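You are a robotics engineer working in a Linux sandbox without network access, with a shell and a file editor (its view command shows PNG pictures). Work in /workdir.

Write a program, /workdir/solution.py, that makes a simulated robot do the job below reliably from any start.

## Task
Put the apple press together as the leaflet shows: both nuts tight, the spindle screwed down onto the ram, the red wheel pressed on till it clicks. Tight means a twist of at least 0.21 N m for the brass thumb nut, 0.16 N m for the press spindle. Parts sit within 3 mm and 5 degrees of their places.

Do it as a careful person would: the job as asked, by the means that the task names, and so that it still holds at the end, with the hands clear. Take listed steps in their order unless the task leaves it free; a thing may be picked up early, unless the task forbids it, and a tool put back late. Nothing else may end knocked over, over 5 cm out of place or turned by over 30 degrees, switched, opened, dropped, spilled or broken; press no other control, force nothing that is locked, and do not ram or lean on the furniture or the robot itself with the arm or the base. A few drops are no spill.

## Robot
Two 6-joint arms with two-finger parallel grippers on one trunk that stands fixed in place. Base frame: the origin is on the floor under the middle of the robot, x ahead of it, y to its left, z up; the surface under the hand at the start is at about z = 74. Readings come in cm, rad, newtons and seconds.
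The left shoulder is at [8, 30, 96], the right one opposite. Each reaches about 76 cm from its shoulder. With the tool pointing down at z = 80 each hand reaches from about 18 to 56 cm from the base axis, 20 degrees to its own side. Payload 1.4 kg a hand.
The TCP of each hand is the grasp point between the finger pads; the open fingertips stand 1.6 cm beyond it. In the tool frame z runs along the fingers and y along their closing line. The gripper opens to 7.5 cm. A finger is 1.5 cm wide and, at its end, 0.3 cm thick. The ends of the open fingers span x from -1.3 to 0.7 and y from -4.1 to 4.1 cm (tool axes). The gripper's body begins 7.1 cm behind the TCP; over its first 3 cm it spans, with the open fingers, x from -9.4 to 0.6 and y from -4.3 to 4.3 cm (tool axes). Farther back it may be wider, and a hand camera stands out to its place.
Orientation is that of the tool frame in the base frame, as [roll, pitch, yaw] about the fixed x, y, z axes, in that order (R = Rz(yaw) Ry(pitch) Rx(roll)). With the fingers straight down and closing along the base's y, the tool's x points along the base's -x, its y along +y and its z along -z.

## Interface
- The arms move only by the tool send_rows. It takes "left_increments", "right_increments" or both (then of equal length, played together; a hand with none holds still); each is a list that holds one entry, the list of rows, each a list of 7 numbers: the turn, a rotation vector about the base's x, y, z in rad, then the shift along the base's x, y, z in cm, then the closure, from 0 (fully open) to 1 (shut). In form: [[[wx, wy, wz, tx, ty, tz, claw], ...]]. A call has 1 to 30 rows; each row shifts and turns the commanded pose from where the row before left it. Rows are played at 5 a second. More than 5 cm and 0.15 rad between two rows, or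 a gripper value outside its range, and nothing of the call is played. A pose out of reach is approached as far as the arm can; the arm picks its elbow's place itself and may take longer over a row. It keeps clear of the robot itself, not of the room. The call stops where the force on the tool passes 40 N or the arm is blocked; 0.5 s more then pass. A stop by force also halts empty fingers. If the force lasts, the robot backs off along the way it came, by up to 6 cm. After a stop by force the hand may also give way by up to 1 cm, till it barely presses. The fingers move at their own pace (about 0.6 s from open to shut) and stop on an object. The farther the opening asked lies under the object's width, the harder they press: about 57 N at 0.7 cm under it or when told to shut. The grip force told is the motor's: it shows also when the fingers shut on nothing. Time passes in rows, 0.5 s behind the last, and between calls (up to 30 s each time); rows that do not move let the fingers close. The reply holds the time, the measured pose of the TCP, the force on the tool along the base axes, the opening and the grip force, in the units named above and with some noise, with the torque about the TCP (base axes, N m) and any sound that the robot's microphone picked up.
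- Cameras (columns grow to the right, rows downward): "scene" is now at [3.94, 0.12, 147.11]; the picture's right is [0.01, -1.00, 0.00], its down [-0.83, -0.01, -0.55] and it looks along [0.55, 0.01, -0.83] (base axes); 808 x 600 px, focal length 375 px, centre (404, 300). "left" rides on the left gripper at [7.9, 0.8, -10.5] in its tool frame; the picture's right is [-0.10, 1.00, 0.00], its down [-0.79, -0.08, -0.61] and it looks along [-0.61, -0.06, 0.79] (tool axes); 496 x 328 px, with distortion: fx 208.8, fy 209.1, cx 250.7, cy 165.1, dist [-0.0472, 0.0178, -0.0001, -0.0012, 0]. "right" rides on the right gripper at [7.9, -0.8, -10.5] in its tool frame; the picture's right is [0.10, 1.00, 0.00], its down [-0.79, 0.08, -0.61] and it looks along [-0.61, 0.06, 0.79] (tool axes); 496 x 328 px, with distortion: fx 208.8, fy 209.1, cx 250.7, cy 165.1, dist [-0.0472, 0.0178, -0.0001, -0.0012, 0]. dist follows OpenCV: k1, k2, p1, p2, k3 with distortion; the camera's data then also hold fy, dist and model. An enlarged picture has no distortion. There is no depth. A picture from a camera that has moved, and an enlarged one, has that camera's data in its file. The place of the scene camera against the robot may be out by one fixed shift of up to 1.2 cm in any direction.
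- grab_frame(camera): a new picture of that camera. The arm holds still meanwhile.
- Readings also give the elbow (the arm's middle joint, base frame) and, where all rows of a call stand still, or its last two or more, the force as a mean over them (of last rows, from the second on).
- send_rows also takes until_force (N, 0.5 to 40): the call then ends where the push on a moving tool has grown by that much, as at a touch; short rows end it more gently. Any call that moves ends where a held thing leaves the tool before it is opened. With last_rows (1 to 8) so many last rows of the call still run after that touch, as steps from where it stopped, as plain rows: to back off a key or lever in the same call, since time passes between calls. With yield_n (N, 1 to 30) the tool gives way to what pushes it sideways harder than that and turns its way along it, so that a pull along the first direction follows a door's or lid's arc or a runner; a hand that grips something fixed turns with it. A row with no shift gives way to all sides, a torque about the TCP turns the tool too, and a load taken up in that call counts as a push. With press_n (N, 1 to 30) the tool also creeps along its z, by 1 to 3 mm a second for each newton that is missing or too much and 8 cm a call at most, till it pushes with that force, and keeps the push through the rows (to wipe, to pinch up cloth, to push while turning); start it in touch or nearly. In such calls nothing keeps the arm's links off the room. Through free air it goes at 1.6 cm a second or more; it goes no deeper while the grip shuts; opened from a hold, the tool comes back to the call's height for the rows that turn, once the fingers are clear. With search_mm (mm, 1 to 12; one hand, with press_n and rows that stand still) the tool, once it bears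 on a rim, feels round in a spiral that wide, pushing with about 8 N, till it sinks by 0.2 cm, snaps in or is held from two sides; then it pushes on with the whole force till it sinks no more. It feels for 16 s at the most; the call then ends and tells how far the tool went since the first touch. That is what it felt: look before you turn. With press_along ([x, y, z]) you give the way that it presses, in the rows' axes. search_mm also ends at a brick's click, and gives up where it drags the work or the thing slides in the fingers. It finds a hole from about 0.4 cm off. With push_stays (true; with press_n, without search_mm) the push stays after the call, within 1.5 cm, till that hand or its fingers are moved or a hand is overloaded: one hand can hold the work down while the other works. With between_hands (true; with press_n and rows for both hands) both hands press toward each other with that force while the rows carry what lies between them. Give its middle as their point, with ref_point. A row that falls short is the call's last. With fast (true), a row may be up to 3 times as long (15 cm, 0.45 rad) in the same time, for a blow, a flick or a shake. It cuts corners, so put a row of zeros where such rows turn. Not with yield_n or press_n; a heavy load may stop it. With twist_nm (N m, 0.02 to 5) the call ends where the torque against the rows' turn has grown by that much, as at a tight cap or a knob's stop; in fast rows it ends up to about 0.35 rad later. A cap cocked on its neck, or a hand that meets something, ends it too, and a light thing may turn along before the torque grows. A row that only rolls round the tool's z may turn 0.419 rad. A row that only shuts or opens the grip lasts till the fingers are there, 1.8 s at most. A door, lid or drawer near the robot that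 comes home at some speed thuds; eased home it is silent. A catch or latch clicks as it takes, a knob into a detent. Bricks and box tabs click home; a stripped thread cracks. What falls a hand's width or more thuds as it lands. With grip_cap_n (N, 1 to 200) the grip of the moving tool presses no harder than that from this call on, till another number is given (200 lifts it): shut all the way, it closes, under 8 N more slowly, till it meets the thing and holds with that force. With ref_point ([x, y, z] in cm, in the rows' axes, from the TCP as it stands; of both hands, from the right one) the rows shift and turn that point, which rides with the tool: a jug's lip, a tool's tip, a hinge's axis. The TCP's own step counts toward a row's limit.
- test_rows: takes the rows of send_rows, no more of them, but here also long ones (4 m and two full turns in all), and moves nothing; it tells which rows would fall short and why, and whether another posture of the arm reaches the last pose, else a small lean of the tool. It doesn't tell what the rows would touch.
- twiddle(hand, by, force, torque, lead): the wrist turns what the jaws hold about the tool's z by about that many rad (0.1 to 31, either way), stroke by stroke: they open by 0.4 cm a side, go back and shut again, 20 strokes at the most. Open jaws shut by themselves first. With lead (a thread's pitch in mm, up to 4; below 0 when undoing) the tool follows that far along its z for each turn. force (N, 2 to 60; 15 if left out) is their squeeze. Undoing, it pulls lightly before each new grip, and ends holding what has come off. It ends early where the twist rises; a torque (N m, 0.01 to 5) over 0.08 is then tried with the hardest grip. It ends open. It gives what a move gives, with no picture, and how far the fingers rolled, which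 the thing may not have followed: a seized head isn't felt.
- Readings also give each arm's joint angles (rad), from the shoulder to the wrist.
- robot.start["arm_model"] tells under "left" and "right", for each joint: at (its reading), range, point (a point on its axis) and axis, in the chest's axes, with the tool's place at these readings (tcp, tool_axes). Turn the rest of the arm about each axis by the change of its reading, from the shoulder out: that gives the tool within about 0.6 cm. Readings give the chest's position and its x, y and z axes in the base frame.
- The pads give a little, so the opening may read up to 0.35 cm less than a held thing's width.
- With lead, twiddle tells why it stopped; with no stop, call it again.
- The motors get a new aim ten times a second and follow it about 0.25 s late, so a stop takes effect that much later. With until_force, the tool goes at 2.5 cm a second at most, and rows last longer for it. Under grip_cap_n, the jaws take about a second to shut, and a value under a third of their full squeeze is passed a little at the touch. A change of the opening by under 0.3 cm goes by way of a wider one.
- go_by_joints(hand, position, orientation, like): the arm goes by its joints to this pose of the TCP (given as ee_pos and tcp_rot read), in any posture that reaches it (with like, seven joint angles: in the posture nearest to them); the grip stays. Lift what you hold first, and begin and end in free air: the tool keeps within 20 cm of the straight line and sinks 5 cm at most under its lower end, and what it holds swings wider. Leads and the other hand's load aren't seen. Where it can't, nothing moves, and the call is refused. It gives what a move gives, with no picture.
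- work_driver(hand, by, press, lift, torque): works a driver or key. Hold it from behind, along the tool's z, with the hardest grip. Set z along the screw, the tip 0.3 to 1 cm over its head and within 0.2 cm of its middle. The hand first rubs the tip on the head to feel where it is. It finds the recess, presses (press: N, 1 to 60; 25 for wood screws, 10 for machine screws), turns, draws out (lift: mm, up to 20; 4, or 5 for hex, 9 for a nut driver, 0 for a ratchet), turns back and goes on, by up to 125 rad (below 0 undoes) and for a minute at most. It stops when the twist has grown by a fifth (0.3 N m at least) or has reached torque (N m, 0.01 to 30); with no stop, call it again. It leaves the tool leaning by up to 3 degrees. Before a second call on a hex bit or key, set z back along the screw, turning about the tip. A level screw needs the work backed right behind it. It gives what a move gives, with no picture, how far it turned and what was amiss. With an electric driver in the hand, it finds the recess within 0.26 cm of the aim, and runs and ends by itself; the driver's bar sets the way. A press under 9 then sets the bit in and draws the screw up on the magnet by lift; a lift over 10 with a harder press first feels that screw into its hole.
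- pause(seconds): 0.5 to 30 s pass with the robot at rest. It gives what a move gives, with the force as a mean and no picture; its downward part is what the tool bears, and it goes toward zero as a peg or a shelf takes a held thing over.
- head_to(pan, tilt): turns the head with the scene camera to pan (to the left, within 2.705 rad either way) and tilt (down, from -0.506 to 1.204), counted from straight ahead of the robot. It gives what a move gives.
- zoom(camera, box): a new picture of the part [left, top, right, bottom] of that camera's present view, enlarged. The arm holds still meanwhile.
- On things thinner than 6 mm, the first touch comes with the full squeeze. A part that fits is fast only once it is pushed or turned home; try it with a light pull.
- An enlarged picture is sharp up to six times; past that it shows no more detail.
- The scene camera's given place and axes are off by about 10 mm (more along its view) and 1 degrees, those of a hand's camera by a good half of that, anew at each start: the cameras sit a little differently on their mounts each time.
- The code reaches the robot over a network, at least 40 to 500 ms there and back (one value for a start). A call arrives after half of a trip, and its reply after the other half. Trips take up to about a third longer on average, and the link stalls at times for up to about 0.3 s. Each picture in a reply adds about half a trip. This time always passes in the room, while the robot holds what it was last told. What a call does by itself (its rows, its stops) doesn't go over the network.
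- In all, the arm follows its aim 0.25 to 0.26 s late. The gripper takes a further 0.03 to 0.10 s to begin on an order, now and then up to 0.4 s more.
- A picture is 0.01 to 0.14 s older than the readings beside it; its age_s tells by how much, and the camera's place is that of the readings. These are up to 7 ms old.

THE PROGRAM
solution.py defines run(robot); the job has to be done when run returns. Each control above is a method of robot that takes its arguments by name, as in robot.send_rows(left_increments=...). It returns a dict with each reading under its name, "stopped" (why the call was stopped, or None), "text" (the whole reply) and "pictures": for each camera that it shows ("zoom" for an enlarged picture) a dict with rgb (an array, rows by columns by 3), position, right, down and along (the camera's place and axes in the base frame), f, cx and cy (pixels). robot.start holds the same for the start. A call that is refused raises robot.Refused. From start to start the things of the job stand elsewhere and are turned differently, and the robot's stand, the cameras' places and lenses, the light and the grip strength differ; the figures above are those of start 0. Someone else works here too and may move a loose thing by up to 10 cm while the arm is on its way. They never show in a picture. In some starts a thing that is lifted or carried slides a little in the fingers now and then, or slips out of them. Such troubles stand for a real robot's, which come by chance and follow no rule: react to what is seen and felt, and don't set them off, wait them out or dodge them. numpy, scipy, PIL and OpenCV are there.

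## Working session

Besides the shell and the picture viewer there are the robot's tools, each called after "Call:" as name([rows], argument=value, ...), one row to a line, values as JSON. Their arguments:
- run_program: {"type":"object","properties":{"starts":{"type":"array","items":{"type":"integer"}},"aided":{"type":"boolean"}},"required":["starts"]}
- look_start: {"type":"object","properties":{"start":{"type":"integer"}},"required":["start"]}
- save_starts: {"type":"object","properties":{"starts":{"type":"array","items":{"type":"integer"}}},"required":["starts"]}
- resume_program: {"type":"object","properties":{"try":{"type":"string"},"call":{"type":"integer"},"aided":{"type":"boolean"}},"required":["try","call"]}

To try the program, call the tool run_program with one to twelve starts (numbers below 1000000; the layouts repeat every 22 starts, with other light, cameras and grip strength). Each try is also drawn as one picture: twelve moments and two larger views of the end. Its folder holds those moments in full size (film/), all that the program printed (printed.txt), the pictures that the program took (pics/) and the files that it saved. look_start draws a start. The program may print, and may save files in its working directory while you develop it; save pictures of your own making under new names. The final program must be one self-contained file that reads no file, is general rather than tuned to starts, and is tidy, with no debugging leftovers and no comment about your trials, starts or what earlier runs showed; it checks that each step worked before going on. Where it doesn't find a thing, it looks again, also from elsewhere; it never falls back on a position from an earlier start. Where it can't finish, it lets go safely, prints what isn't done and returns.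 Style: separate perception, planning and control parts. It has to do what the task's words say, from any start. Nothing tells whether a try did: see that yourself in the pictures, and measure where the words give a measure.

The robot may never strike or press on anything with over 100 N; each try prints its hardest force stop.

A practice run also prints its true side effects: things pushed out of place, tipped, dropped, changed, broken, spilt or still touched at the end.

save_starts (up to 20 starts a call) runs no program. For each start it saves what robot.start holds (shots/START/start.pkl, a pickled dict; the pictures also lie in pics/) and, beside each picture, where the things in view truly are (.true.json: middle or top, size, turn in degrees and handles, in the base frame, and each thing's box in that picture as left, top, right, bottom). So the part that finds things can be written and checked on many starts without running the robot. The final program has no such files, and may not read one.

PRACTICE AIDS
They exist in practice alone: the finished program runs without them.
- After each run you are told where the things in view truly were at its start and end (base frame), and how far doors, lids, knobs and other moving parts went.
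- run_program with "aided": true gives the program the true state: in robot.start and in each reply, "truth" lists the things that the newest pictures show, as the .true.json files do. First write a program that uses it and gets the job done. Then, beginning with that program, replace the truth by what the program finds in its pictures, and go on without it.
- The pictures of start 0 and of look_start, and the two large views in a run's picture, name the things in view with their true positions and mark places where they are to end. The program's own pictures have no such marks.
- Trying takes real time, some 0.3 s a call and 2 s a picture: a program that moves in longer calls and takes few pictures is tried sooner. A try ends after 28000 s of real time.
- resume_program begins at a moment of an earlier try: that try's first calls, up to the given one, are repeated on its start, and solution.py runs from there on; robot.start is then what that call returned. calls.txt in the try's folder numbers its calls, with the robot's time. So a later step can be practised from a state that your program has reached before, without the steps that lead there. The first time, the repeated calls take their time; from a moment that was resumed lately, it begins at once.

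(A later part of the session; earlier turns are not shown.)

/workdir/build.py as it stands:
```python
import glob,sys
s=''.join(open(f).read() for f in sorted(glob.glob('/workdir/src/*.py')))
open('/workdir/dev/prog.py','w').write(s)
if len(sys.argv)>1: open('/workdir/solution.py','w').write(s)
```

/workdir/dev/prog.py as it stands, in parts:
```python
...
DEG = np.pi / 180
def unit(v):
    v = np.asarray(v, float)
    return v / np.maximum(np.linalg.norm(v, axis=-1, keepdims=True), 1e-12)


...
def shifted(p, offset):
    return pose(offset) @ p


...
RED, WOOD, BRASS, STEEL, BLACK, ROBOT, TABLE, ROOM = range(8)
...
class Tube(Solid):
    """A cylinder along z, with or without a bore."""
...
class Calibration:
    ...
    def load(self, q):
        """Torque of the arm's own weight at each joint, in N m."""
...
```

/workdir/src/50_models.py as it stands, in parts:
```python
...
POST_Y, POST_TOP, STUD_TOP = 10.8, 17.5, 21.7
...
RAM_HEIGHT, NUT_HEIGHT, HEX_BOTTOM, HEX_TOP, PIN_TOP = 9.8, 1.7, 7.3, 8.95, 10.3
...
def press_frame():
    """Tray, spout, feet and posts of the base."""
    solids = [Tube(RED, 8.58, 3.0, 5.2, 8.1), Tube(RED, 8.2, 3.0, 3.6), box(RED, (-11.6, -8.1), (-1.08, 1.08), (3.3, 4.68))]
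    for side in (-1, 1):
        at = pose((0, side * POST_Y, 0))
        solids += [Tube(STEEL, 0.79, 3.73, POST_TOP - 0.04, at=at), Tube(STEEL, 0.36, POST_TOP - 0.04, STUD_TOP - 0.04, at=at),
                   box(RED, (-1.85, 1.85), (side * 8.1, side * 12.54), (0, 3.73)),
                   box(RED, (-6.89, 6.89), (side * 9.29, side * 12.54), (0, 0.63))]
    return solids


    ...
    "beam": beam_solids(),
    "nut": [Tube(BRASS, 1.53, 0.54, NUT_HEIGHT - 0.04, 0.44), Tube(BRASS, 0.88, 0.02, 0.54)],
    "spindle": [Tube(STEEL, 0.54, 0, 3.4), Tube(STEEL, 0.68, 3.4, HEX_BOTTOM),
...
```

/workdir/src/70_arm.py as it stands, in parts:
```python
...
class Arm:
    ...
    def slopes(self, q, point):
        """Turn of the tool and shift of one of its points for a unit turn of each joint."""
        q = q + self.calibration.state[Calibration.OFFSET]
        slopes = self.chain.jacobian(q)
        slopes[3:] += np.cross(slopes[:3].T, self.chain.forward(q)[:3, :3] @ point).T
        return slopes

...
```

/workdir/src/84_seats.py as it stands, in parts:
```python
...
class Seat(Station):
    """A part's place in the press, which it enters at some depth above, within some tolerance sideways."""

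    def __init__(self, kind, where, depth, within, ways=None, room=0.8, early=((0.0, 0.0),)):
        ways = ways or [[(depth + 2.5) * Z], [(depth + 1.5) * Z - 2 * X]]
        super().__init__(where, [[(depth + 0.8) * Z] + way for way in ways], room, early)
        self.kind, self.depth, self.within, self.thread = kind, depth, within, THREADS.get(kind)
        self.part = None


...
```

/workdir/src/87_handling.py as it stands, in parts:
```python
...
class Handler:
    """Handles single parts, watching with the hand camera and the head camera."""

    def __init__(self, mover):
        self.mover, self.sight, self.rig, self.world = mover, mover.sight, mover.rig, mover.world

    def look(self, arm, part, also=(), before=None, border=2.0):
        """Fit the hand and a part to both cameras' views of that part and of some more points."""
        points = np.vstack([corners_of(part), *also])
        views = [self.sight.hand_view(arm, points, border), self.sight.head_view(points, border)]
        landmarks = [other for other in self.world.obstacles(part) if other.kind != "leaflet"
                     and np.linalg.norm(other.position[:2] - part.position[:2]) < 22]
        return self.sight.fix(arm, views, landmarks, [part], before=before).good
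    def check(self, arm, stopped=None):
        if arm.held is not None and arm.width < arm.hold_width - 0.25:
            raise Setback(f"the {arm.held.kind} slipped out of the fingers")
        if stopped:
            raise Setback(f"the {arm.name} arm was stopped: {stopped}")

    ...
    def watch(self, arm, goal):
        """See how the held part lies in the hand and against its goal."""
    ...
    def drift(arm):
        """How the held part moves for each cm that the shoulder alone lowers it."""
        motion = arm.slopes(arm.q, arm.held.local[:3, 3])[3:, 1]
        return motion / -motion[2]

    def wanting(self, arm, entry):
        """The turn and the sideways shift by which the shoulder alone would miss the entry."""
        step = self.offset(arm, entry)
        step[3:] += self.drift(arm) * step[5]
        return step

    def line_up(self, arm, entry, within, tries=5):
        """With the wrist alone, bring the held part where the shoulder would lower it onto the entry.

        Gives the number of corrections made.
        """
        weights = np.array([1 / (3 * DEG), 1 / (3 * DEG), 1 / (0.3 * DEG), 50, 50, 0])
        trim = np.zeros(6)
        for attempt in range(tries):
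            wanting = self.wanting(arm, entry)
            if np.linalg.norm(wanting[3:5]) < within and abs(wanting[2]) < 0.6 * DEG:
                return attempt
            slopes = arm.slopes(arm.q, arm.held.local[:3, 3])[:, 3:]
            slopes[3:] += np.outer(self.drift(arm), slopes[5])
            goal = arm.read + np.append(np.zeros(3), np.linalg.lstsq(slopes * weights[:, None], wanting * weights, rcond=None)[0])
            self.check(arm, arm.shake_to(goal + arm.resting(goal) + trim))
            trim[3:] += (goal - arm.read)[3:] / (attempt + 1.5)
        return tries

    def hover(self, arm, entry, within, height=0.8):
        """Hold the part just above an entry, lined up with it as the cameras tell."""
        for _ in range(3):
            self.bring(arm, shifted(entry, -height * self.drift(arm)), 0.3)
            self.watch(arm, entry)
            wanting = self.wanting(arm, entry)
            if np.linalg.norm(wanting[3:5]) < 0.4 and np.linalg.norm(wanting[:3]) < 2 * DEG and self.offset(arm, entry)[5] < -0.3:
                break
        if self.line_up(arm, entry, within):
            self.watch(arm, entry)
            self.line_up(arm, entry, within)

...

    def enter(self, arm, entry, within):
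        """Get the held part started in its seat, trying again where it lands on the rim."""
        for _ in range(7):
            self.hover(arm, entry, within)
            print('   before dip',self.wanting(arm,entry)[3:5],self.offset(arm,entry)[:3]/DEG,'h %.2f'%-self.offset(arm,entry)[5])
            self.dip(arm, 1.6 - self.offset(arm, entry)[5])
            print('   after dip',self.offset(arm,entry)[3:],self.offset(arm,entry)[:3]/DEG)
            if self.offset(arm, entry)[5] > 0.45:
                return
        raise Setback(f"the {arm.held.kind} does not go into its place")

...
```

```bash
cd /workdir; cat dev/harness.py dev/e6.py dev/e12.py dev/e18.py dev/t43.py dev/t46.py; cat ov.py
```

```text
import sys,pickle,os,time,importlib
sys.path.insert(0,'/workdir/dev');sys.path.insert(0,'/workdir')
import prog
from prog import *
from mont import mont
np.set_printoptions(precision=2,suppress=True,linewidth=170)
class Counted:
    def __init__(s,robot,n=0): s.r=robot;s.n=n;s.start=robot.start;s.Refused=robot.Refused;s.last=robot.start
    def __getattr__(s,k):
        if k.startswith('__') or k in('r','n'): raise AttributeError(k)
        f=getattr(s.r,k)
        def g(**kw):
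            s.n+=1;r=f(**kw);s.last=r;return r
        return g
    def __reduce__(s): return (int,(s.n,))
def save(obj,name): pickle.dump(obj,open(name+'.pkl','wb'));print('checkpoint',name,'call',obj.rig.robot.n)
def load(path,robot):
    o=pickle.load(open(path,'rb'));o.rig.robot=Counted(robot,o.rig.robot);fresh(o);return o
def fresh(o):
    for p in o.world.parts+[o.world.table]: p.solids=SHAPES[p.kind]
    for a in o.rig.arms:
        a.hand.solids=palm_solids(a.side)
        for sign,f,c in zip((-1,1),a.fingers,a.carriages): f.solids=finger_solids(sign);c.solids=carriage_solids(sign,sign==a.side)
def draw(view,targets,bodies,scale=1,spacing=4):
    im=(255*np.clip(view.image[...,::-1],0,1)**.7).astype('uint8')
    im=cv2.resize(im,None,fx=scale,fy=scale,interpolation=cv2.INTER_CUBIC)
    if not targets: return im
    e=Edges(view,targets,bodies,spacing)
    if len(e.pixels)==0: return im
    o,w=e.search(view,4,2); ok=((np.abs(o)<1.5)&(w>.12)).any(1)
    for p,k in zip(e.pixels,ok):
        q=(p+.5)*scale-.5
        cv2.circle(im,(int(round(q[0]*16)),int(round(q[1]*16))),8,(0,255,0) if k else (255,0,255),-1,cv2.LINE_AA,4)
    return im
NP=[0]
def snap(view,targets,bodies,tag=''):
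    im=draw(view,targets,bodies,1,7);cv2.putText(im,'%d %s'%(NP[0],tag),(3,14),0,.45,(0,255,255),1);cv2.imwrite('ov_%03d.jpg'%NP[0],im);NP[0]+=1
def tool(p,az,tilt,roll=0): return pose(p,rot(Z*az*DEG)@rot(Y*(np.pi-tilt*DEG))@rot(Z*roll*DEG))
def truth_world():
    cl,D,_,locs=pickle.load(open('/workdir/dev/cam1.pkl','rb'))
    w=World();kinds=['stave']*12+['black hoop','flanged hoop','ram','beam','rack','press','nut','nut','wheel','block','spindle']
    w.parts=[Part(k,l,cov=spread(1,.15)) for k,l in zip(kinds,locs)]
    w.screens=[Body('leaflet',[box(ROOM,(18,40),(-20,20),(0,27))],w.one('press').pose)]
    return w,cl
def sstep(a,b):
    s=step_between(a,b);return 'turn %s shift %s'%((s[:3]/DEG).round(1),s[3:].round(2))

import builtins
_log=[None]
def _print(*a,**k):
    if os.getcwd().startswith('/workdir/runs'):
        with open('log.txt','a') as f: builtins.print(*a,file=f)
    else: builtins.print(*a,**k)
print=_print;prog.print=_print
from harness import *
class J: pass
DUMP=[False]
def _gs(v):
    d=dict(v.__dict__);d['image']=cv2.imencode('.png',np.clip(v.image*255/v.camera.gain+.5,0,255).astype('uint8'))[1];d['gain']=v.camera.gain.copy();return d
def _ss(v,d):
    v.__dict__.update(d)
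    if 'gain' in d: v.image=(cv2.imdecode(d['image'],1)*d['gain']/255).astype(np.float32)
View.__getstate__=_gs;View.__setstate__=_ss
_fix=Sight.fix
def fix(self,arm,views,landmarks,loose=(),**k):
    if DUMP[0]: pickle.dump((self,arm,views,landmarks,loose),open('fx_%03d.pkl'%NP[0],'wb'))
    T=arm.pose;old=[b.local for b in loose];t=time.time()
    f=_fix(self,arm,views,landmarks,loose,**k)
    print(' fix',NP[0],arm.name[0],'ok' if f.good else 'BAD',' '.join('%s %.2f/%d'%(b.name,f.support[b],f.seen[b]) for b in list(landmarks)[:1]+list(loose)),'| hand',sstep(T,arm.pose),'|',*[sstep(o,b.local) for o,b in zip(old,loose)],'%.1fs'%(time.time()-t))
    for v in views: snap(v,list(landmarks)+list(loose),self.bodies(),'' if f.good else 'BAD')
    return f
Sight.fix=fix
def setup(robot):
    j=J();j.rig=Rig(Counted(robot));j.world=World();j.sight=Sight(j.rig,j.world);j.survey=Survey(j.sight);j.mover=Mover(j.sight);j.planner=Planner(j.rig,j.world)
    j.mover.clear_the_view();j.survey.first();print('missing',j.survey.missing());j.survey.clues=None
    for arm in j.rig.arms[::-1]:
        j.mover.calibrate(arm);print(arm.name,'gain',arm.camera.gain,sstep(arm.mount,arm.camera.local),'off',arm.calibration.state[:6]/DEG,'bias',arm.bias/DEG)
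    return j
def run(robot):
    j=setup(robot);save(j,'setup')
from e6 import *
def tell(m):
    g=m.grasp;print('PLAN',m.part.kind,m.arm.name,'w',g.width,'lean',g.lean,'pinch',apply(g.tool,PINCH).round(1),'early',m.put.early,'%.1f/%.1f'%(m.get.rating,m.put.rating),'to',m.put.where[:3,3].round(1),'call',m.arm.rig.robot.n)
_reach=Handler.reach
def reach(self,arm,target,*a,**k):
    n=arm.rig.robot.n;_reach(self,arm,target,*a,**k)
    if arm.held is not None: print('   reach',arm.rig.robot.n-n,sstep(arm.pose@pose(PINCH),target@pose(PINCH)),'lead',(arm.lead/DEG).round(1),'F',arm.force,'w',arm.width)
Handler.reach=reach
def fit(j,m):
    H=j.handler;arm,seat,goal,part=m.arm,m.station,m.put.where,m.part
    H.pick(m);H.carry(m)
    if isinstance(seat,Seat): H.enter(arm,shifted(goal,seat.depth*Z),seat.within)
    else: H.bring(arm,shifted(goal,1.5*Z));H.watch(arm,goal)
    H.lower(arm,shifted(goal,m.put.early*Z));H.release(arm,5 if part.kind=='stave' else 4)
    part.local=shifted(goal,seat.thread.travel*Z) if getattr(seat,"thread",0) else goal;part.cov=spread((1.5,1.5,2),(.15,.15,.6));ok=H.look(arm,part);print('RESULT',ok,sstep(goal,part.pose));part.fitted=isinstance(seat,Seat)
def prepare(path,robot):
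    j=load(path,robot);W=j.world
    for p in W.parts:
        if p.kind in('press','rack','block','leaflet'): p.fitted=True
    if not hasattr(W,'floor'): W.floor=pickle.load(open('/workdir/dev/world0.pkl','rb')).floor
    return j
def run(robot):
    j=prepare('/workdir/runs/031_start0/st5.pkl',robot);W=j.world;P=j.planner
    seats=other_seats(W.one('press'))
    for seat in seats[:4]:
        while True:
            m=P.next_move([s for s in W.all(seat.kind) if not s.fitted],seat);tell(m);fit(j,m);save(j,'c%d'%j.rig.robot.n)
            if m.station is seat: break
from e15 import *
def run(robot):
    j=prepare('/workdir/runs/037_start0/k4.pkl',robot);W=j.world;P=j.planner;H=j.handler;m=j.m;arm=m.arm;nut=m.part
    arm.set_width(5.2,grip_cap_n=200);arm.slide(4*Z);nut.fitted=True
    seats=other_seats(W.one('press'));F=Fastener(H)
    for seat in seats[5:7]:
        while True:
            m=P.next_move([s for s in W.all(seat.kind) if not s.fitted],seat);tell(m);fit(j,m);j.m=m;save(j,'c%d'%j.rig.robot.n)
            if m.station is seat: break
        print(tr(j,seat.kind))
        sw=P.sweep(m.part,seat);print('SWEEP',sw.arm.name,sw.grasp.lean,sw.angle/DEG,sw.rating)
        F.screw(m.part,seat,sw);H.look(sw.arm,m.part);print(tr(j,seat.kind));save(j,'c%d'%j.rig.robot.n)
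from t30 import *
def world(n):
    W=pickle.load(open('/workdir/dev/world%d.pkl'%n,'rb'))
    for s in W.all('stave'): s.attach(None)
    for p in W.parts+[W.table]: p.solids=SHAPES[p.kind]
    return W
def gs(g): return 'w%.1f/%d@%s'%(g.width,g.lean,','.join('%.1f'%v for v in apply(g.tool,PINCH)))
if __name__=='__main__':
  for n in map(int,sys.argv[1:]):
    W=world(n);rig=Rig(Fake(n));P=Planner(rig,W);pr=W.one('press');t=time.time()
    print('==',n,pr.position[:2].round(0),round(yaw_of(pr.pose)/DEG))
    for s,seat in zip(W.all('stave'),stave_seats(pr)): s.local=seat.where;s.fitted=True
    for seat in other_seats(pr):
        ps=[p for p in W.all(seat.kind) if not p.fitted]
        if not ps: print(seat.kind,'missing');continue
        p=ps[0];out=[]
        for arm in rig.arms:
            put=P.choices(arm,p,seat);get=P.choices(arm,p,source_of(p))
            b=max(put,key=lambda g:put[g].rating+g.merit,default=None);c=max(get,key=lambda g:get[g].rating+g.merit,default=None)
            out.append('%s put %d %s get %d %s'%(arm.name[0],len(put),'%s %.1f'%(gs(b),put[b].rating) if b else '-',len(get),'%.1f'%get[c].rating if c else '-'))
        m=P.direct(ps,seat)
        print('%-12s'%seat.kind,p.position[:2].round(0),round(yaw_of(p.pose)/DEG),' | '.join(out),'=>',(m.arm.name[0],round(m.rating,1)) if m else None)
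        p=m.part if m else p
        p.local=seat.where;p.fitted=True
from t43 import *
def desc(m): return '%s:%s %.1f(%.1f/%.1f)%s'%(m.arm.name[0],gs(m.grasp),m.rating,m.get.rating,m.put.rating,'+%.1f'%m.put.early if m.put.early else '')
def at(T): return '(%.0f,%.0f,%.0f)'%(T[0,3],T[1,3],yaw_of(T)/DEG)
for n in map(int,sys.argv[1:]):
    W=world(n);rig=Rig(Fake(n));P=Planner(rig,W);pr=W.one('press');t=time.time();out=[]
    seats=P.stave_order(stave_seats(pr),W.all('stave'))+other_seats(pr)
    def seat_of(p): return next(s for s in seats if s.kind==p.kind and s.part is None)
    def later(seat): return [Part(s.kind,s.where) for s in seats[:seats.index(seat)] if s.part is None]
    def aside(p,why):
        m=P.aside(p,seat_of(p),later(seat_of(p)));out.append('%s %s%s->%s'%(why,p.kind,at(p.pose),m and at(m.put.where)+desc(m)))
        if m: p.local=m.put.where
    for p in W.parts:
        if not p.fitted and p.kind!='stave' and P.shut_in(p,later(seat_of(p))): aside(p,'SHUT')
    for seat in seats:
        ps=[p for p in W.all(seat.kind) if not p.fitted]
        if not ps: out.append(seat.kind+' missing');continue
        for k in range(4):
            m=P.next_move(ps,seat)
            if m is None or m.rating<-2.3:
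                b=P.blocker(ps,seat)
                if b is not None: aside(b,'BLOCK(%s %s)'%(seat.kind,m and round(m.rating,1)));continue
            if m is None: out.append('NONE '+seat.kind);ps[0].local=seat.where;ps[0].fitted=True;break
            if m.station is not seat: out.append('via %s%s->%s%s'%(seat.kind,at(m.part.pose),at(m.put.where),desc(m)));m.part.local=m.put.where;continue
            if m.rating<-2.1: out.append('%s %s'%(seat.kind,desc(m)))
            m.part.local=m.put.where;m.part.fitted=True;seat.part=m.part;break
        else: out.append('LOOP')
    print('==',n,pr.position[:2].round(0),'%.0fs'%(time.time()-t),'\n   '+'\n   '.join(out),flush=True)
import sys,glob,cv2
from mont import mont
d=sorted(glob.glob('/workdir/runs/%03d_*'%int(sys.argv[1])))[0] if sys.argv[1]!='last' else sorted(glob.glob('/workdir/runs/*'))[-1]
fs=sorted(glob.glob(d+'/ov_*.jpg'))
if len(sys.argv)>2:
    ids=[]
    for a in sys.argv[2:]:
        if ':' in a: lo,hi=a.split(':');ids+=list(range(len(fs)))[int(lo or 0):int(hi) if hi else None]
        else: ids.append(int(a))
    fs=[fs[i] for i in ids]
ims=[cv2.imread(f) for f in fs];ims=[cv2.resize(i,(437,324),interpolation=cv2.INTER_AREA) if i.shape[0]>400 and len(ims)>4 else i for i in ims]
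mont(ims,'/workdir/v/a.png',3 if len(ims)>4 else 2)
```

View /workdir/start0/pics/000_scene.png

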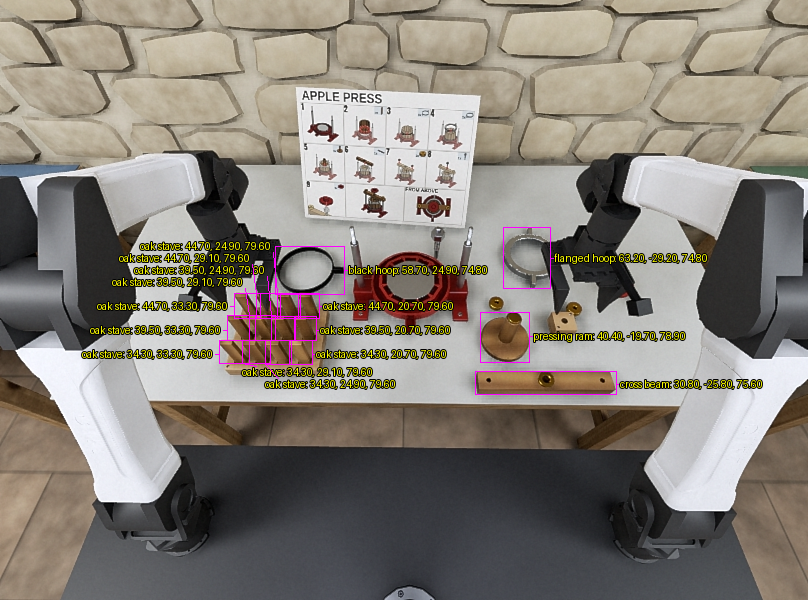

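```bash
cd /workdir; cat dev/e14.py dev/e15.py | head -80; tail -60 runs/040_start0/log.txt; cat dev/t30.py | head -30
```

```text
from e13 import *
def tr(j,name='nut'):
    return [(x['centre'],x['size'],x['yaw'],x['tilt'],x['foot_top_z']) for x in j.rig.robot.last.get('truth',[]) if name in x['name'] and x['centre'][2]>85]
def run(robot):
    j=prepare('/workdir/runs/034_start0/dip.pkl',robot);W=j.world;P=j.planner;H=j.handler;m=j.m;arm=m.arm;nut=m.part
    seat=m.station
    H.check(arm,arm.slide_to(shifted(m.put.where,0.6*Z)@inv(nut.local),0.5));print('straight',sstep(m.put.where,nut.pose))
    H.release(arm,3);nut.local=shifted(m.put.where,1.0*Z);nut.cov=spread((3,3,0),(.1,.1,.4));H.look(arm,nut);print('released',sstep(m.put.where,nut.pose),tr(j))
    views=[]
    for lean,yaw in ((-45,108),(-60,108),(-72,108),(-60,160)):
        g=Grasp((0,0,1.0),0,lean,3.11)
        j.mover.go(arm,shifted(seat.where@upright(0,0,1,yaw*DEG)@g.tool,3*Z),5.5)
        j.sight.fix(arm,[j.sight.hand_view(arm)],[W.one('press'),W.one('beam')])
        v=j.sight.hand_view(arm,corners_of(nut),0.5);snap(v,[],[]);print(tr(j));views.append((v,arm.camera.pose))
    pickle.dump(views,open('views.pkl','wb'));save(j,'looked')
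from e14 import *
def rd(arm): return 'Tz %.2f F %s lead %s w %.2f g %.0f'%(arm.torque[2],arm.force,(arm.lead/DEG).round(1),arm.width,arm.squeeze)
def run(robot):
    j=prepare('/workdir/runs/035_start0/looked.pkl',robot);W=j.world;P=j.planner;H=j.handler;m=j.m;arm=m.arm;nut=m.part
    seat=m.station;g=Grasp((0,0,1.1),0,-55,3.08)
    a,b=sweep(j,arm,seat.where,g,W.obstacles(nut));print('sweep',a/DEG,b/DEG)
    a-=8*DEG;b+=8*DEG
    nut.local=shifted(seat.where,0.7*Z)@upright(0,0,0,a)
    j.mover.go(arm,shifted(nut.pose@g.tool,2.5*Z),5.2);arm.anchor()
    for k in range(16):
        H.reach(arm,nut.pose@g.tool,0.2,0.7)
        nut.cov=spread((.3,.3,0),(.05,.05,.15));H.look(arm,nut);print('K',k,'nut',sstep(seat.where@upright(0,0,0,a),nut.pose),tr(j))
        nut.local=shifted(seat.where,(nut.position[2]-seat.where[2,3])*Z)@upright(0,0,0,a)
        H.reach(arm,nut.pose@g.tool,0.15,0.7)
        arm.set_width(0,grip_cap_n=15);print('  shut',rd(arm))
        t0=arm.pose;path=arc(arm,arm.pose,nut.position,b-a,0.1)
        aims=arm.aims_along(path);n=len(aims)
        for part in (aims[:n//2],aims[n//2:]):
            st=arm.play(part);print('  turned %.1f'%(step_between(t0,arm.pose)[2]/DEG),'pinch',(apply(arm.pose,PINCH)-nut.position).round(2),rd(arm),st,[l for l in j.rig.text.split('\n') if 'sound' in l or 'heard' in l])
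        arm.relax();arm.set_width(5.2)
        H.check(arm,arm.follow(arc(arm,turned(nut.pose@g.tool,Z*(b-a),nut.position),nut.position,a-b,0,9*DEG)))
        save(j,'k%d'%k)
_take=Handler._take
def take(arm,part,grasp,in_hand):
    print('   take',sstep(inv(grasp.tool),in_hand),'w',arm.width,'F',arm.force);_take(arm,part,grasp,in_hand)
Handler._take=staticmethod(take)
_check=Handler.check
def check(self,arm,stopped=None):
    try: _check(self,arm,stopped)
    except Setback as e:
        print('   CHECK',e,'|',stopped,'w',arm.width,arm.hold_width,[l for l in arm.rig.text.split('\n') if not l.startswith(('left','right','chest','head'))]);snap(self.sight.hand_view(arm),[],[]);raise
Handler.check=check
PLAN nut right w 3.08 lean -46 pinch [0.  0.  1.1] early 0.72 -0.3/-0.2 to [52.2 10.7 94.1] call 911
 fix 0 r ok block 0.99/91 nut 0.97/94 | hand turn [-0. -0. -0.] shift [0.   0.02 0.05] | turn [-0. -0.  0.] shift [-0.13  0.09  0.  ] 0.2s
 fix 2 r ok block 0.93/288 nut 1.00/41 | hand turn [-0.  -0.   0.1] shift [ 0.01 -0.07 -0.04] | turn [ 0.  0. -0.] shift [-0.03  0.01 -0.  ] 0.2s
   take turn [-0.  -0.3  0.2] shift [-0.16  0.02 -0.07] w 3.01 F [ 0.  -0.6  3. ]
   reach 0 turn [-0.2  0.2 -0.2] shift [ 0.04 -0.18 -0.3 ] lead [ 0.   0.8  0.2  0.2  0.3 -0.3] F [-12.3 -10.8  -6.1] w 2.82
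 fix 4 r ok press 0.99/93 nut 0.97/96 | hand turn [0.1 0.1 0. ] shift [-0.1   0.08  0.03] | turn [-0.  -0.3  0. ] shift [-0.14 -0.02  0.12] 0.4s
   reach 2 turn [ 0.1 -0.1 -0.1] shift [0.1  0.   0.15] lead [ 0.   0.9  0.   0.2 -0.1 -0. ] F [-4.4 -4.5 -1.6] w 2.82
 fix 6 r ok press 0.95/138 nut 0.98/97 | hand turn [0.  0.1 0. ] shift [ 0.06 -0.14  0.03] | turn [-0.  -0.1  0. ] shift [-0.01 -0.01  0.02] 0.3s
 fix 8 r ok press 0.98/133 nut 0.96/95 | hand turn [0. 0. 0.] shift [ 0.01 -0.04  0.03] | turn [-0. -0.  0.] shift [-0.01 -0.02  0.02] 0.4s
   before dip [-0.02  0.04] [-0.5   0.02 -0.1 ] h 0.99
   after dip [-0.3  -0.2  -0.07] [-0.25 -0.17  0.01]
   reach 2 turn [ 0.1 -0.2 -0.1] shift [-0.03  0.    0.25] lead [-0.   0.6  0.4  0.1 -0.1  0. ] F [6.6 5.3 2.1] w 2.82
 fix 10 r ok press 0.96/136 nut 0.98/97 | hand turn [0.1 0.1 0. ] shift [-0.17  0.07 -0.02] | turn [-0. -0.  0.] shift [-0.   -0.01  0.  ] 0.4s
 fix 12 r ok press 0.97/106 nut 0.99/98 | hand turn [0. 0. 0.] shift [-0.    0.01  0.05] | turn [-0. -0.  0.] shift [-0.01 -0.01  0.01] 0.3s
   before dip [-0.04 -0.05] [-0.1   0.48  0.03] h 2.12
   after dip [-0.4  -0.37 -0.02] [ 0.71 -0.39  0.08]
   reach 2 turn [ 0.3 -0.2 -0.2] shift [ 0.06 -0.07  0.26] lead [ 0.   0.4  0.8 -0.2 -0.1  0.1] F [6.7 6.6 3.2] w 2.82
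 fix 14 r ok press 0.93/134 nut 0.98/97 | hand turn [ 0.   0.1 -0. ] shift [ 0.07 -0.12  0.02] | turn [-0.  0.  0.] shift [ 0.   -0.01  0.  ] 0.3s
 fix 16 r ok press 0.97/136 nut 0.97/96 | hand turn [0.  0.1 0. ] shift [-0.03 -0.04 -0.05] | turn [-0. -0.  0.] shift [ 0.   -0.01  0.  ] 0.3s
   before dip [ 0.02 -0.  ] [-0.17 -0.42 -0.04] h 0.68
   after dip [-0.4  -0.4   0.01] [-0.31 -0.21 -0.01]
   reach 3 turn [-0.1 -0.1  0.1] shift [-0.01 -0.01 -0.09] lead [ 0.1  0.7  0.9 -0.3 -0.1 -0.1] F [-2.2 -2.1  0.4] w 2.82
 fix 18 r ok press 0.98/133 nut 0.98/97 | hand turn [0.  0.1 0. ] shift [-0.08  0.05  0.07] | turn [-0.  0.  0.] shift [-0.   -0.01 -0.  ] 0.3s
 fix 20 r ok press 0.96/94 nut 0.99/93 | hand turn [0. 0. 0.] shift [ 0.01 -0.02  0.01] | turn [-0.1 -0.   0.1] shift [-0.   -0.01  0.  ] 0.3s
   before dip [0.01 0.  ] [-0.34  0.35  0.12] h 2.77
   after dip [-0.25 -0.21 -0.03] [ 1.07 -1.13  0.17]
   reach 3 turn [ 0.1 -0.3  0.1] shift [0.04 0.04 0.17] lead [ 0.1  0.6  0.6 -0.3 -0.  -0.2] F [-3.5 -3.7 -2.8] w 2.82
 fix 22 r ok press 0.98/141 nut 0.98/97 | hand turn [0.  0.1 0. ] shift [-0.01 -0.04  0.03] | turn [-0.   0.   0.1] shift [ 0.01 -0.01 -0.  ] 0.3s
 fix 24 r ok press 0.98/131 nut 0.99/98 | hand turn [0.  0.1 0. ] shift [-0.01 -0.05 -0.05] | turn [-0.1  0.   0.1] shift [-0.   -0.01  0.  ] 0.3s
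   before dip [0.   0.03] [-0.09 -0.27 -0.06] h 0.90
   after dip [-0.34 -0.25 -0.  ] [ 0.03 -0.38  0.04]
   reach 2 turn [-0.1 -0.   0.1] shift [-0.07  0.01  0.03] lead [ 0.1  0.7  0.5  0.1  0.  -0.1] F [-3.4 -3.4 -0.6] w 2.78
 fix 26 r ok press 0.98/134 nut 1.00/97 | hand turn [0. 0. 0.] shift [ 0.   -0.02  0.04] | turn [-0.1 -0.   0.1] shift [-0.   -0.01  0.01] 0.3s
 fix 28 r ok press 0.96/110 nut 1.00/97 | hand turn [0.  0.1 0. ] shift [-0.02 -0.02  0.  ] | turn [-0.1  0.   0.1] shift [ 0.   -0.01  0.  ] 0.4s
   before dip [-0.09 -0.01] [-0.75 -0.    0.05] h 2.06
   after dip [-0.37 -0.26 -0.  ] [ 0.09 -0.96  0.04]
   reach 2 turn [-0.  -0.4  0.2] shift [0.04 0.05 0.27] lead [ 0.   0.8  0.   0.2 -0.1 -0.3] F [-5.3 -4.3 -1.6] w 2.78
 fix 30 r ok press 0.95/138 nut 1.00/97 | hand turn [0.  0.1 0. ] shift [-0.09  0.02  0.03] | turn [-0.1 -0.   0.1] shift [ 0.01 -0.01 -0.01] 0.4s
 fix 32 r ok press 0.97/116 nut 0.99/96 | hand turn [0. 0. 0.] shift [ 0.02 -0.02  0.01] | turn [-0.1  0.   0.1] shift [-0.   -0.01 -0.  ] 0.2s
   before dip [0.01 0.03] [-0.2  -0.13 -0.04] h 1.27
   after dip [-0.24 -0.22 -0.  ] [ 0.21 -0.64 -0.08]
from harness import *
class Fake:
    def __init__(s,n): s.start=pickle.load(open('/workdir/shots/%d/start.pkl'%n,'rb'))
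def world(n):
    W=pickle.load(open('/workdir/dev/world%d.pkl'%n,'rb'))
    for s in W.all('stave'): s.attach(None)
    return W
def pocket(pr,k): return pr.pose@upright(0,0,0,k*30*DEG)@pose((POCKET_RADIUS,0,POCKET_FLOOR))
if __name__=='__main__':
  for n in map(int,sys.argv[1:]):
    W=world(n);rig=Rig(Fake(n));P=Planner(rig,W);pr=W.one('press');t=time.time();out=[]
    left=W.all('stave');todo=list(range(12))
    far=lambda k:min(np.linalg.norm(pocket(pr,k)[:2,3]-(6,s*30)) for s in (1,-1))
    todo.sort(key=lambda k:-pocket(pr,k)[0,3])
    for k in todo:
        best=None;st=Station(pocket(pr,k),3,.4,((0,0),(.7,.2),(1.3,.6)))
        for arm in rig.arms:
            put=P.choices(arm,left[0],st,obstacles=W.obstacles())
            if not put: continue
            gs=sorted(put,key=lambda g:-put[g].rating-g.merit)[:25]
            for s in sorted(left,key=lambda s:np.linalg.norm(s.position[:2]-arm.chain.origin[:2]))[:4]:
                get=P.choices(arm,s,Station(s.pose,4,1.),gs)
                for g in get:
                    r=get[g].rating+put[g].rating+g.merit
                    if best is None or r>best[0]: best=r,arm,s,g,put[g],get[g]
        if best is None: out.append('%d:NONE'%k);s=left.pop();s.local=pocket(pr,k);continue
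        r,arm,s,g,c,c0=best;left.remove(s);s.local=c.where
        out.append('%d:%s%s%d%s(%.1f/%.1f)'%(k,arm.name[0],'T' if g.width==1 else 'W',g.lean,'+%.1f'%c.early if c.early else '',c0.rating,c.rating))
    print(n,pr.position[:2].round(0),'%.0fs'%(time.time()-t),' '.join(out),flush=True)
```

```bash
cd /workdir; python3 - <<'E'
import re
def sub(f,a,b,c=1):
    s=open(f).read();assert a in s,(f,a);open(f,'w').write(s.replace(a,b,c))
sub('src/50_models.py','''    "nut": [Tube(BRASS, 1.53, 0.54, NUT_HEIGHT - 0.04, 0.44), Tube(BRASS, 0.88, 0.02, 0.54)],''',
'''    "nut": [Tube(BRASS, 1.545, 0.57, NUT_HEIGHT - 0.08), Tube(BRASS, 1.47, 0.5, NUT_HEIGHT, 0.47), Tube(BRASS, 0.885, 0.04, 0.5)],''')
sub('src/50_models.py','Tube(STEEL, 0.36, POST_TOP','Tube(STEEL, 0.38, POST_TOP')
sub('src/87_handling.py','arm.width < arm.hold_width - 0.25','arm.width < arm.hold_width - min(0.15 + 0.12 * arm.hold_width, 0.5)')
sub('src/87_handling.py','''    def line_up(self, arm, entry, within, tries=5):''','''    def line_up(self, arm, entry, seat, tries=5):''')
sub('src/87_handling.py','''np.array([1 / (3 * DEG), 1 / (3 * DEG), 1 / (0.3 * DEG), 50, 50, 0])''','''np.array([1 / (3 * DEG), 1 / (3 * DEG), 2 / seat.turn, 50, 50, 1.5])''')
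sub('src/87_handling.py','''np.linalg.norm(wanting[3:5]) < within and abs(wanting[2]) < 0.6 * DEG:''','''np.linalg.norm(wanting[3:5]) < seat.within and abs(wanting[2]) < seat.turn:''')
sub('src/87_handling.py','''            slopes[3:] += np.outer(self.drift(arm), slopes[5])
''','''            slopes[3:5] += np.outer(self.drift(arm)[:2], slopes[5])
''')
sub('src/87_handling.py','''def hover(self, arm, entry, within, height=0.8):''','''def hover(self, arm, entry, seat, height=0.8):''')
sub('src/87_handling.py','''        if self.line_up(arm, entry, within):
            self.watch(arm, entry)
            self.line_up(arm, entry, within)''','''        if self.line_up(arm, entry, seat):
            self.watch(arm, entry)
            self.line_up(arm, entry, seat)''')
sub('src/87_handling.py','''    def enter(self, arm, entry, within):
        """Get the held part started in its seat, trying again where it lands on the rim."""
        for _ in range(7):
            self.hover(arm, entry, within)
''','''    def enter(self, arm, seat, goal):
        """Get the held part started in its seat; where it lands on the rim, try again a little to one side."""
        outward = unit((arm.held.position - arm.camera.position) * (1, 1, 0))
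        for along, across in self.TRIALS:
            entry = shifted(goal, seat.depth * Z + along * outward + across * np.cross(Z, outward))
            self.hover(arm, entry, seat)
''')
sub('src/87_handling.py','''    """Handles single parts, watching with the hand camera and the head camera."""
''','''    """Handles single parts, watching with the hand camera and the head camera."""

    TRIALS = ((0, 0), (-0.14, 0), (0, 0), (0.14, 0), (-0.28, 0), (-0.08, 0.12), (-0.08, -0.12), (0.28, 0), (0.1, 0.12), (0.1, -0.12))
''')
sub('src/84_seats.py','''    """A part's place in the press, which it enters at some depth above, within some tolerance sideways."""

    def __init__(self, kind, where, depth, within, ways=None''','''    """A part's place in the press, which it enters at some depth above, within some tolerance sideways and in yaw."""

    TURNS = {"stave": 0.6 * DEG, "beam": 0.4 * DEG, "black hoop": 1.5 * DEG, "flanged hoop": 1.5 * DEG}

    def __init__(self, kind, where, depth, within, ways=None''')
sub('src/84_seats.py','''        self.part = None
''','''        self.turn, self.part = self.TURNS.get(kind, 10 * DEG), None
''')
sub('dev/e12.py','H.enter(arm,shifted(goal,seat.depth*Z),seat.within)','H.enter(arm,seat,goal)')
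E
python3 build.py; cat dev/e13.py | head -30; python3 - <<'E'
import json
for x in json.load(open('/workdir/shots/0/pics/000_scene.true.json')) if False else []: print(x)
import glob
print(glob.glob('/workdir/shots/0/*')+glob.glob('/workdir/shots/0/*/*'))
E
```

```text
from e12 import *
def truth(j,name):
    t=j.rig.robot.last.get('truth')
    if t is None: return None
    items=t if isinstance(t,list) else t.get('things',t)
    return [x for x in items if name in str(x)]
def sweep(j,arm,where,grasp,obstacles,room=2.0):
    yaws=-np.arange(0,720,4)*DEG
    tools=np.array([where@upright(0,0,0,y)@grasp.tool for y in yaws[:90]])
    r=j.planner._rate(Space(arm,obstacles,grasp.width+room),tools,[0*Z,2*Z],np.zeros(90))
    ok=np.tile(np.isfinite(r)&(arm.calibration.inverse(tools)[1]>0.1),2)
    best=(0,0);c=0
    for k,o in enumerate(ok):
        c=c+1 if o else 0
        if c>best[0]: best=(c,k)
    return yaws[best[1]-best[0]+1],yaws[best[1]]
def arc(arm,tool,axis,angle,drop=0,step=6*DEG):
    n=int(abs(angle)/step)+1
    return arm.angles_for(np.array([shifted(turned(tool,Z*angle*k/n,axis),-Z*drop*k/n) for k in range(1,n+1)]))
def run(robot):
    j=prepare('/workdir/runs/032_start0/c580.pkl',robot);W=j.world;P=j.planner;H=j.handler
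    seat=other_seats(W.one('press'))[4]
    m=P.direct(W.all('nut'),seat);tell(m);arm=m.arm
    a,b=sweep(j,arm,seat.where,m.grasp,W.obstacles(m.part));print('sweep',a/DEG,b/DEG,'put yaw',yaw_of(m.put.where)/DEG)
    H.pick(m);H.carry(m);entry=shifted(m.put.where,seat.depth*Z)
    H.hover(arm,entry,0.06);print('before dip',H.wanting(arm,entry)[3:5],H.offset(arm,entry))
    j.m=m;j.ab=a,b;save(j,'hover')
    H.dip(arm,1.2-H.offset(arm,entry)[5]);print('after dip',sstep(m.part.pose,entry),j.rig.text)
    H.watch(arm,entry);print('seen',sstep(m.part.pose,entry));print(j.rig.robot.last.keys());print(j.rig.robot.last.get('truth'))
    save(j,'dip')
['/workdir/shots/0/start.pkl', '/workdir/shots/0/pics', '/workdir/shots/0/pics/000_scene.png', '/workdir/shots/0/pics/000_left.json', '/workdir/shots/0/pics/000_left.png', '/workdir/shots/0/pics/000_scene.json', '/workdir/shots/0/pics/000_scene.true.json', '/workdir/shots/0/pics/000_right.true.json', '/workdir/shots/0/pics/000_right.png', '/workdir/shots/0/pics/000_left.true.json', '/workdir/shots/0/pics/000_right.json']
```

Call:
resume_program(try="037_start0", call=909, aided=true)

```text
start 0: the program crashed; ended at 2031 s after 217 calls; force stops 0; side effects: press screw is still touched; picture: runs/041_start0/film.png
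truly, at the start (base frame, cm): oak stave middle [34.3, 33.3, 79.6], turned -90.0 degrees; oak stave middle [34.3, 29.1, 79.6], turned -90.0 degrees; oak stave middle [34.3, 24.9, 79.6], turned -90.0 degrees; oak stave middle [34.3, 20.7, 79.6], turned -90.0 degrees; oak stave middle [39.5, 33.3, 79.6], turned -90.0 degrees; oak stave middle [39.5, 29.1, 79.6], turned -90.0 degrees; oak stave middle [39.5, 24.9, 79.6], turned -90.0 degrees; oak stave middle [39.5, 20.7, 79.6], turned -90.0 degrees; oak stave middle [44.7, 33.3, 79.6], turned -90.0 degrees; oak stave middle [44.7, 29.1, 79.6], turned -90.0 degrees; oak stave middle [44.7, 24.9, 79.6], turned -90.0 degrees; oak stave middle [44.7, 20.7, 79.6], turned -90.0 degrees; black hoop middle [58.7, 24.9, 74.8], turned 89.0 degrees; flanged hoop middle [63.2, -29.2, 74.8], turned 173.0 degrees; pressing ram middle [40.4, -19.7, 78.9], turned 99.0 degrees; cross beam middle [30.8, -25.8, 75.6], turned -90.0 degrees
truly, at the end (base frame, cm): oak stave middle [47.2, 2.8, 83.0], turned -120.0 degrees; oak stave middle [52.0, 5.6, 83.0], turned 180.0 degrees; oak stave middle [49.2, -4.8, 83.0], turned 150.0 degrees; oak stave middle [52.0, -5.6, 83.0], turned -180.0 degrees; oak stave middle [56.8, -2.8, 83.0], turned -120.0 degrees; oak stave middle [57.6, 0.0, 83.0], turned -90.0 degrees; oak stave middle [54.8, 4.9, 83.0], turned -30.0 degrees; oak stave middle [56.9, 2.8, 83.0], turned -60.0 degrees; oak stave middle [47.2, -2.8, 83.0], turned 120.0 degrees; oak stave middle [54.8, -4.8, 83.0], turned -150.0 degrees; oak stave middle [46.4, 0.0, 83.0], turned -90.0 degrees; oak stave middle [43.5, 12.2, 75.2], turned 175.0 degrees; black hoop middle [52.2, 0.0, 80.8], turned 0.0 degrees; flanged hoop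 middle [52.1, 0.1, 87.4], turned 180.0 degrees; pressing ram middle [52.2, 0.1, 84.9], turned 111.0 degrees; cross beam middle [52.0, -0.1, 93.1], turned -90.0 degrees
Traceback (most recent call last):
  File "/workdir/dev/e18.py", line 8, in run
    m=P.next_move([s for s in W.all(seat.kind) if not s.fitted],seat);tell(m);fit(j,m);j.m=m;save(j,'c%d'%j.rig.robot.n)
                                                                              ~~~^^^^^
  File "/workdir/dev/e12.py", line 11, in fit
    H.pick(m);H.carry(m)
    ~~~~~~^^^
  File "/workdir/dev/prog.py", line 2122, in pick
    raise Setback(f"the fingers did not close on the {part.kind}")
prog.Setback: the fingers did not close on the spindle
```

```bash
cd /workdir; cut -c1-210 runs/041_start0/log.txt | grep -v '^     [0-9]' | head -90; grep '^     [0-9]' runs/041_start0/log.txt | tail -40 | cut -c1-120
```

```text
PLAN nut right w 3.08 lean -46 pinch [0.  0.  1.1] early 0.72 -0.3/-0.2 to [52.2 10.7 94.1] call 911
 fix 0 r ok block 0.99/88 nut 1.00/115 | hand turn [ 0.1  0.  -0. ] shift [-0.04  0.03 -0.01] | turn [0. 0. 0.] shift [-0.09  0.06  0.  ] 0.2s
 fix 2 r ok block 0.91/275 nut 1.00/50 | hand turn [-0.1 -0.2  0. ] shift [ 0.04 -0.07 -0.01] | turn [ 0.  0. -0.] shift [-0.07  0.03 -0.  ] 0.2s
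   take turn [-0.  -0.2  0.1] shift [-0.13  0.12  0.01] w 3.01 F [0.4 0.3 1.7]
   reach 0 turn [-0.2  0.4 -0.5] shift [ 0.13 -0.16 -0.32] lead [-0.   1.2 -0.6  0.7  0.2 -0.1] F [4.  4.2 1.7] w 2.82
 fix 4 r ok press 0.98/93 nut 0.98/109 | hand turn [0.1 0.1 0. ] shift [-0.08  0.06  0.03] | turn [-0.   0.2  0. ] shift [-0.07 -0.    0.17] 0.3s
   reach 2 turn [-0.  -0.  -0.2] shift [ 0.05 -0.04  0.15] lead [-0.   0.9 -0.1  0.4 -0.1  0. ] F [-5.8 -4.9 -2.8] w 2.82
 fix 6 r ok press 0.97/139 nut 0.98/110 | hand turn [0.  0.1 0. ] shift [-0.04 -0.08  0.04] | turn [-0. -0.  0.] shift [-0.01 -0.    0.02] 0.3s
 fix 8 r ok press 0.97/131 nut 0.96/106 | hand turn [0.  0.1 0. ] shift [-0.02 -0.05 -0.01] | turn [-0.  0.  0.] shift [-0.01  0.    0.01] 0.3s
   before dip [-0.   -0.05] [-0.49  0.18 -0.07] h 1.28
   after dip [-0.07 -0.13  0.11] [ 0.34 -0.77 -0.08]
   reach 3 turn [-0.3  0.3 -0. ] shift [-0.06 -0.06 -0.16] lead [ 0.   1.   0.1  0.3 -0.1  0.1] F [-3.  -2.8 -2.1] w 2.82
 fix 10 r ok press 0.98/131 nut 0.98/109 | hand turn [0.  0.1 0. ] shift [-0.04 -0.02  0.04] | turn [-0. -0.  0.] shift [-0.  0.  0.] 0.3s
 fix 12 r ok press 0.98/125 nut 0.96/107 | hand turn [ 0.   0.1 -0. ] shift [-0.03 -0.01 -0.01] | turn [-0. -0. -0.] shift [-0.    0.    0.01] 0.3s
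   before dip [-0.02 -0.02] [-0.33  0.23 -0.14] h 1.16
   after dip [-0.03 -0.09  0.84] [ 0.8  -1.21 -0.18]
   lowered [ 0.07 -0.04 -0.09] [-0.17 -0.08  0.11]
 fix 14 r ok press 0.93/143 nut 0.99/220 | hand turn [ 0.1  0.  -0. ] shift [0.06 0.01 0.08] | turn [ 0.3  0.2 -0. ] shift [-0.08 -0.02  0.14] 0.3s
RESULT True turn [ 0.3  0.2 -0. ] shift [-0.08 -0.02  0.86]
checkpoint c958 call 958
[([52.0, -10.8, 94.9], [3.1, 3.1, 1.7], 62.0, 0, [94.1, 95.8])]
SWEEP left -35 124.0 1.3402255372945235
 fix 16 l ok press 0.92/140 nut 0.98/248 | hand turn [ 0.1  0.1 -0. ] shift [-0.02 -0.03  0.09] | turn [ 0.  -0.1 -0. ] shift [-0.03  0.01  0.02] 0.3s
  stroke 0 height 0.88 yaw 132
 fix 18 l ok press 0.91/133 nut 0.98/215 | hand turn [0.1 0.1 0. ] shift [0.   0.08 0.1 ] | turn [0.  0.1 0. ] shift [ 0.02  0.01 -0.05] 0.3s
  stroke 3 height 0.71 yaw 122
 fix 20 l ok press 0.91/144 nut 0.99/217 | hand turn [ 0.1  0.1 -0. ] shift [0.01 0.06 0.12] | turn [0.  0.1 0. ] shift [ 0.01  0.02 -0.01] 0.3s
  stroke 6 height 0.57 yaw 112
 fix 22 l ok press 0.91/150 nut 1.00/215 | hand turn [ 0.1  0.1 -0. ] shift [-0.01  0.06  0.09] | turn [-0. -0. -0.] shift [0.01 0.   0.  ] 0.3s
  stroke 9 height 0.44 yaw 103
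 fix 24 l ok press 0.93/153 nut 0.97/215 | hand turn [ 0.1  0.1 -0. ] shift [-0.    0.05  0.07] | turn [ 0. -0. -0.] shift [ 0.   -0.01  0.  ] 0.3s
  stroke 12 height 0.32 yaw 94
 fix 26 l ok press 0.91/152 nut 1.00/215 | hand turn [ 0.1  0.1 -0. ] shift [0.   0.03 0.07] | turn [ 0.  -0.1 -0. ] shift [ 0.  0. -0.] 0.4s
  stroke 15 height 0.19 yaw 84
 fix 28 l ok press 0.93/161 nut 0.98/215 | hand turn [ 0.1  0.1 -0. ] shift [0.02 0.03 0.07] | turn [-0. -0. -0.] shift [ 0. -0.  0.] 0.3s
  stroke 16 height 0.15 yaw -39
 fix 30 l ok press 0.91/159 nut 0.99/206 | hand turn [ 0.1  0.1 -0. ] shift [-0.    0.01  0.06] | turn [0. 0. 0.] shift [-0.    0.01  0.  ] 0.3s
  stroke 17 height 0.11 yaw -161
 fix 32 l ok press 0.92/159 nut 0.98/214 | hand turn [ 0.1  0.1 -0. ] shift [0.   0.07 0.07] | turn [ 0.  -0.1 -0. ] shift [ 0.01 -0.    0.01] 0.3s
  stroke 18 height 0.07 yaw 77
 fix 34 l ok press 0.90/138 nut 1.00/222 | hand turn [ 0.  -0.   0.1] shift [0.05 0.01 0.07] | turn [ 0.1 -0.2 -0. ] shift [0.02 0.02 0.01] 0.4s
[([52.0, -10.8, 94.9], [3.1, 3.1, 1.7], 62.0, 0, [94.1, 95.8])]
checkpoint c1114 call 1114
PLAN spindle right w 2.76 lean -70 pinch [0. 0. 8.] early 1.5 -0.2/-0.0 to [52.2 -0.1 89.8] call 1114
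 fix 36 r ok press 0.89/487 spindle 0.91/90 | hand turn [-0.1 -0.   0.3] shift [-0.07 -0.18 -0.13] | turn [0. 0. 0.] shift [ 0.11 -0.08 -0.01] 0.5s
     123 Tz 0.15 [-4.8 -0.4  0. ] w 2.82 33.8 [ 0.07 -0.05  0.97]
     3 Tz 0.10 [ 7.4 -7.1  3.8] w 2.98 33.7 [0.04 0.05 1.06]
     7 Tz 0.08 [ 6.3 -6.   2.9] w 2.98 33.9 [0.04 0.06 1.06]
     11 Tz 0.08 [ 6.7 -4.4  2.1] w 2.98 33.5 [0.05 0.03 1.04]
     14 Tz 0.13 [ 9.3 -6.4  3.5] w 2.98 34.5 [0.05 0.03 1.04]
     18 Tz 0.11 [ 8.2 -5.9  1.9] w 2.98 33.5 [0.04 0.04 1.03]
     22 Tz 0.13 [ 6.9 -5.9  2.6] w 2.98 33.6 [0.04 0.04 1.03]
     26 Tz 0.13 [ 9.  -6.2  2.5] w 2.98 34.5 [0.07 0.06 1.03]
     30 Tz 0.06 [-1.   0.6 -1. ] w 2.98 33.9 [0.05 0.01 0.98]
     34 Tz 0.09 [ 0.1 -2.1  1. ] w 2.98 33.3 [0.05 0.05 1.  ]
     38 Tz 0.13 [ 2.7 -2.8  0.7] w 2.98 33.3 [0.05 0.05 1.  ]
     42 Tz 0.16 [ 8.4 -5.   0.2] w 2.98 33.3 [0.06 0.02 1.03]
     46 Tz 0.15 [ 9.3 -5.7  3.6] w 2.98 33.1 [0.07 0.02 1.02]
     49 Tz 0.11 [ 3.4 -3.2 -0.3] w 2.98 33.5 [0.06 0.02 0.99]
     53 Tz 0.12 [ 3.5 -2.3  0.7] w 2.98 32.7 [0.06 0.01 0.97]
     57 Tz 0.13 [-1.6 -0.7 -1.5] w 2.94 33.1 [0.05 0.04 0.93]
     61 Tz 0.11 [-0.3 -1.5 -1.9] w 2.98 33.2 [0.03 0.04 0.92]
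     65 Tz 0.11 [-6.1  2.9 -2.7] w 2.98 33.0 [0.04 0.01 0.97]
     69 Tz 0.10 [-6.9  1.4 -2.5] w 2.98 33.0 [0.03 0.01 0.97]
     72 Tz 0.12 [-7.6  2.4 -2.8] w 2.98 33.4 [ 0.04 -0.    0.95]
     77 Tz 0.15 [ 2.7 -1.6  0.9] w 2.98 33.6 [0.06 0.01 1.  ]
     80 Tz 0.09 [-1.8  0.   0.3] w 2.98 33.0 [ 0.06 -0.01  0.96]
     84 Tz 0.15 [-11.1   3.   -3.5] w 2.98 32.6 [0.06 0.04 0.92]
     88 Tz 0.07 [-5.3  0.6 -1.4] w 2.94 32.9 [0.03 0.01 0.94]
     91 Tz 0.12 [-6.2  0.8 -0.4] w 2.94 33.1 [0.04 0.02 0.92]
     96 Tz 0.22 [-12.2   2.2  -0.2] w 2.94 32.1 [0.04 0.01 0.92]
     100 Tz 0.14 [-8.5  0.3 -0.3] w 2.94 32.6 [0.05 0.02 0.93]
     103 Tz 0.18 [-9.4  0.7 -0.5] w 2.94 32.7 [0.05 0.01 0.94]
     107 Tz 0.26 [-10.4   0.6   0.1] w 2.94 32.4 [ 0.06 -0.01  0.93]
     111 Tz 0.27 [-9.4  0.9  0.6] w 2.94 32.8 [0.08 0.03 0.92]
     114 Tz 0.25 [-8.4  1.  -0.2] w 2.94 32.6 [0.08 0.02 0.91]
     118 Tz 0.37 [-9.4  1.  -0.6] w 2.94 32.4 [ 0.08 -0.01  0.94]
     121 Tz 0.38 [-9.   0.4 -0.3] w 2.98 34.2 [0.1  0.04 0.94]
     3 Tz 0.23 [ 2.4 -2.9  1.5] w 2.98 32.6 [0.09 0.12 1.13]
     7 Tz 0.18 [ 3.4 -2.9  0.2] w 2.94 30.4 [0.17 0.14 1.14]
     11 Tz 0.06 [ 4.5 -4.4  1. ] w 2.91 31.9 [0.27 0.16 1.13]
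     15 Tz 0.06 [ 8.  -5.6  4.1] w 2.88 30.9 [0.3  0.16 1.14]
     18 Tz 0.23 [ 6.2 -4.7  1.8] w 2.82 33.1 [0.21 0.13 1.15]
     21 Tz 0.47 [ 6.9 -6.3  2. ] w 2.82 33.1 [0.19 0.11 1.16]
     24 Tz 0.58 [ 5.9 -5.1  1.8] w 2.82 33.4 [0.22 0.09 1.12]
```

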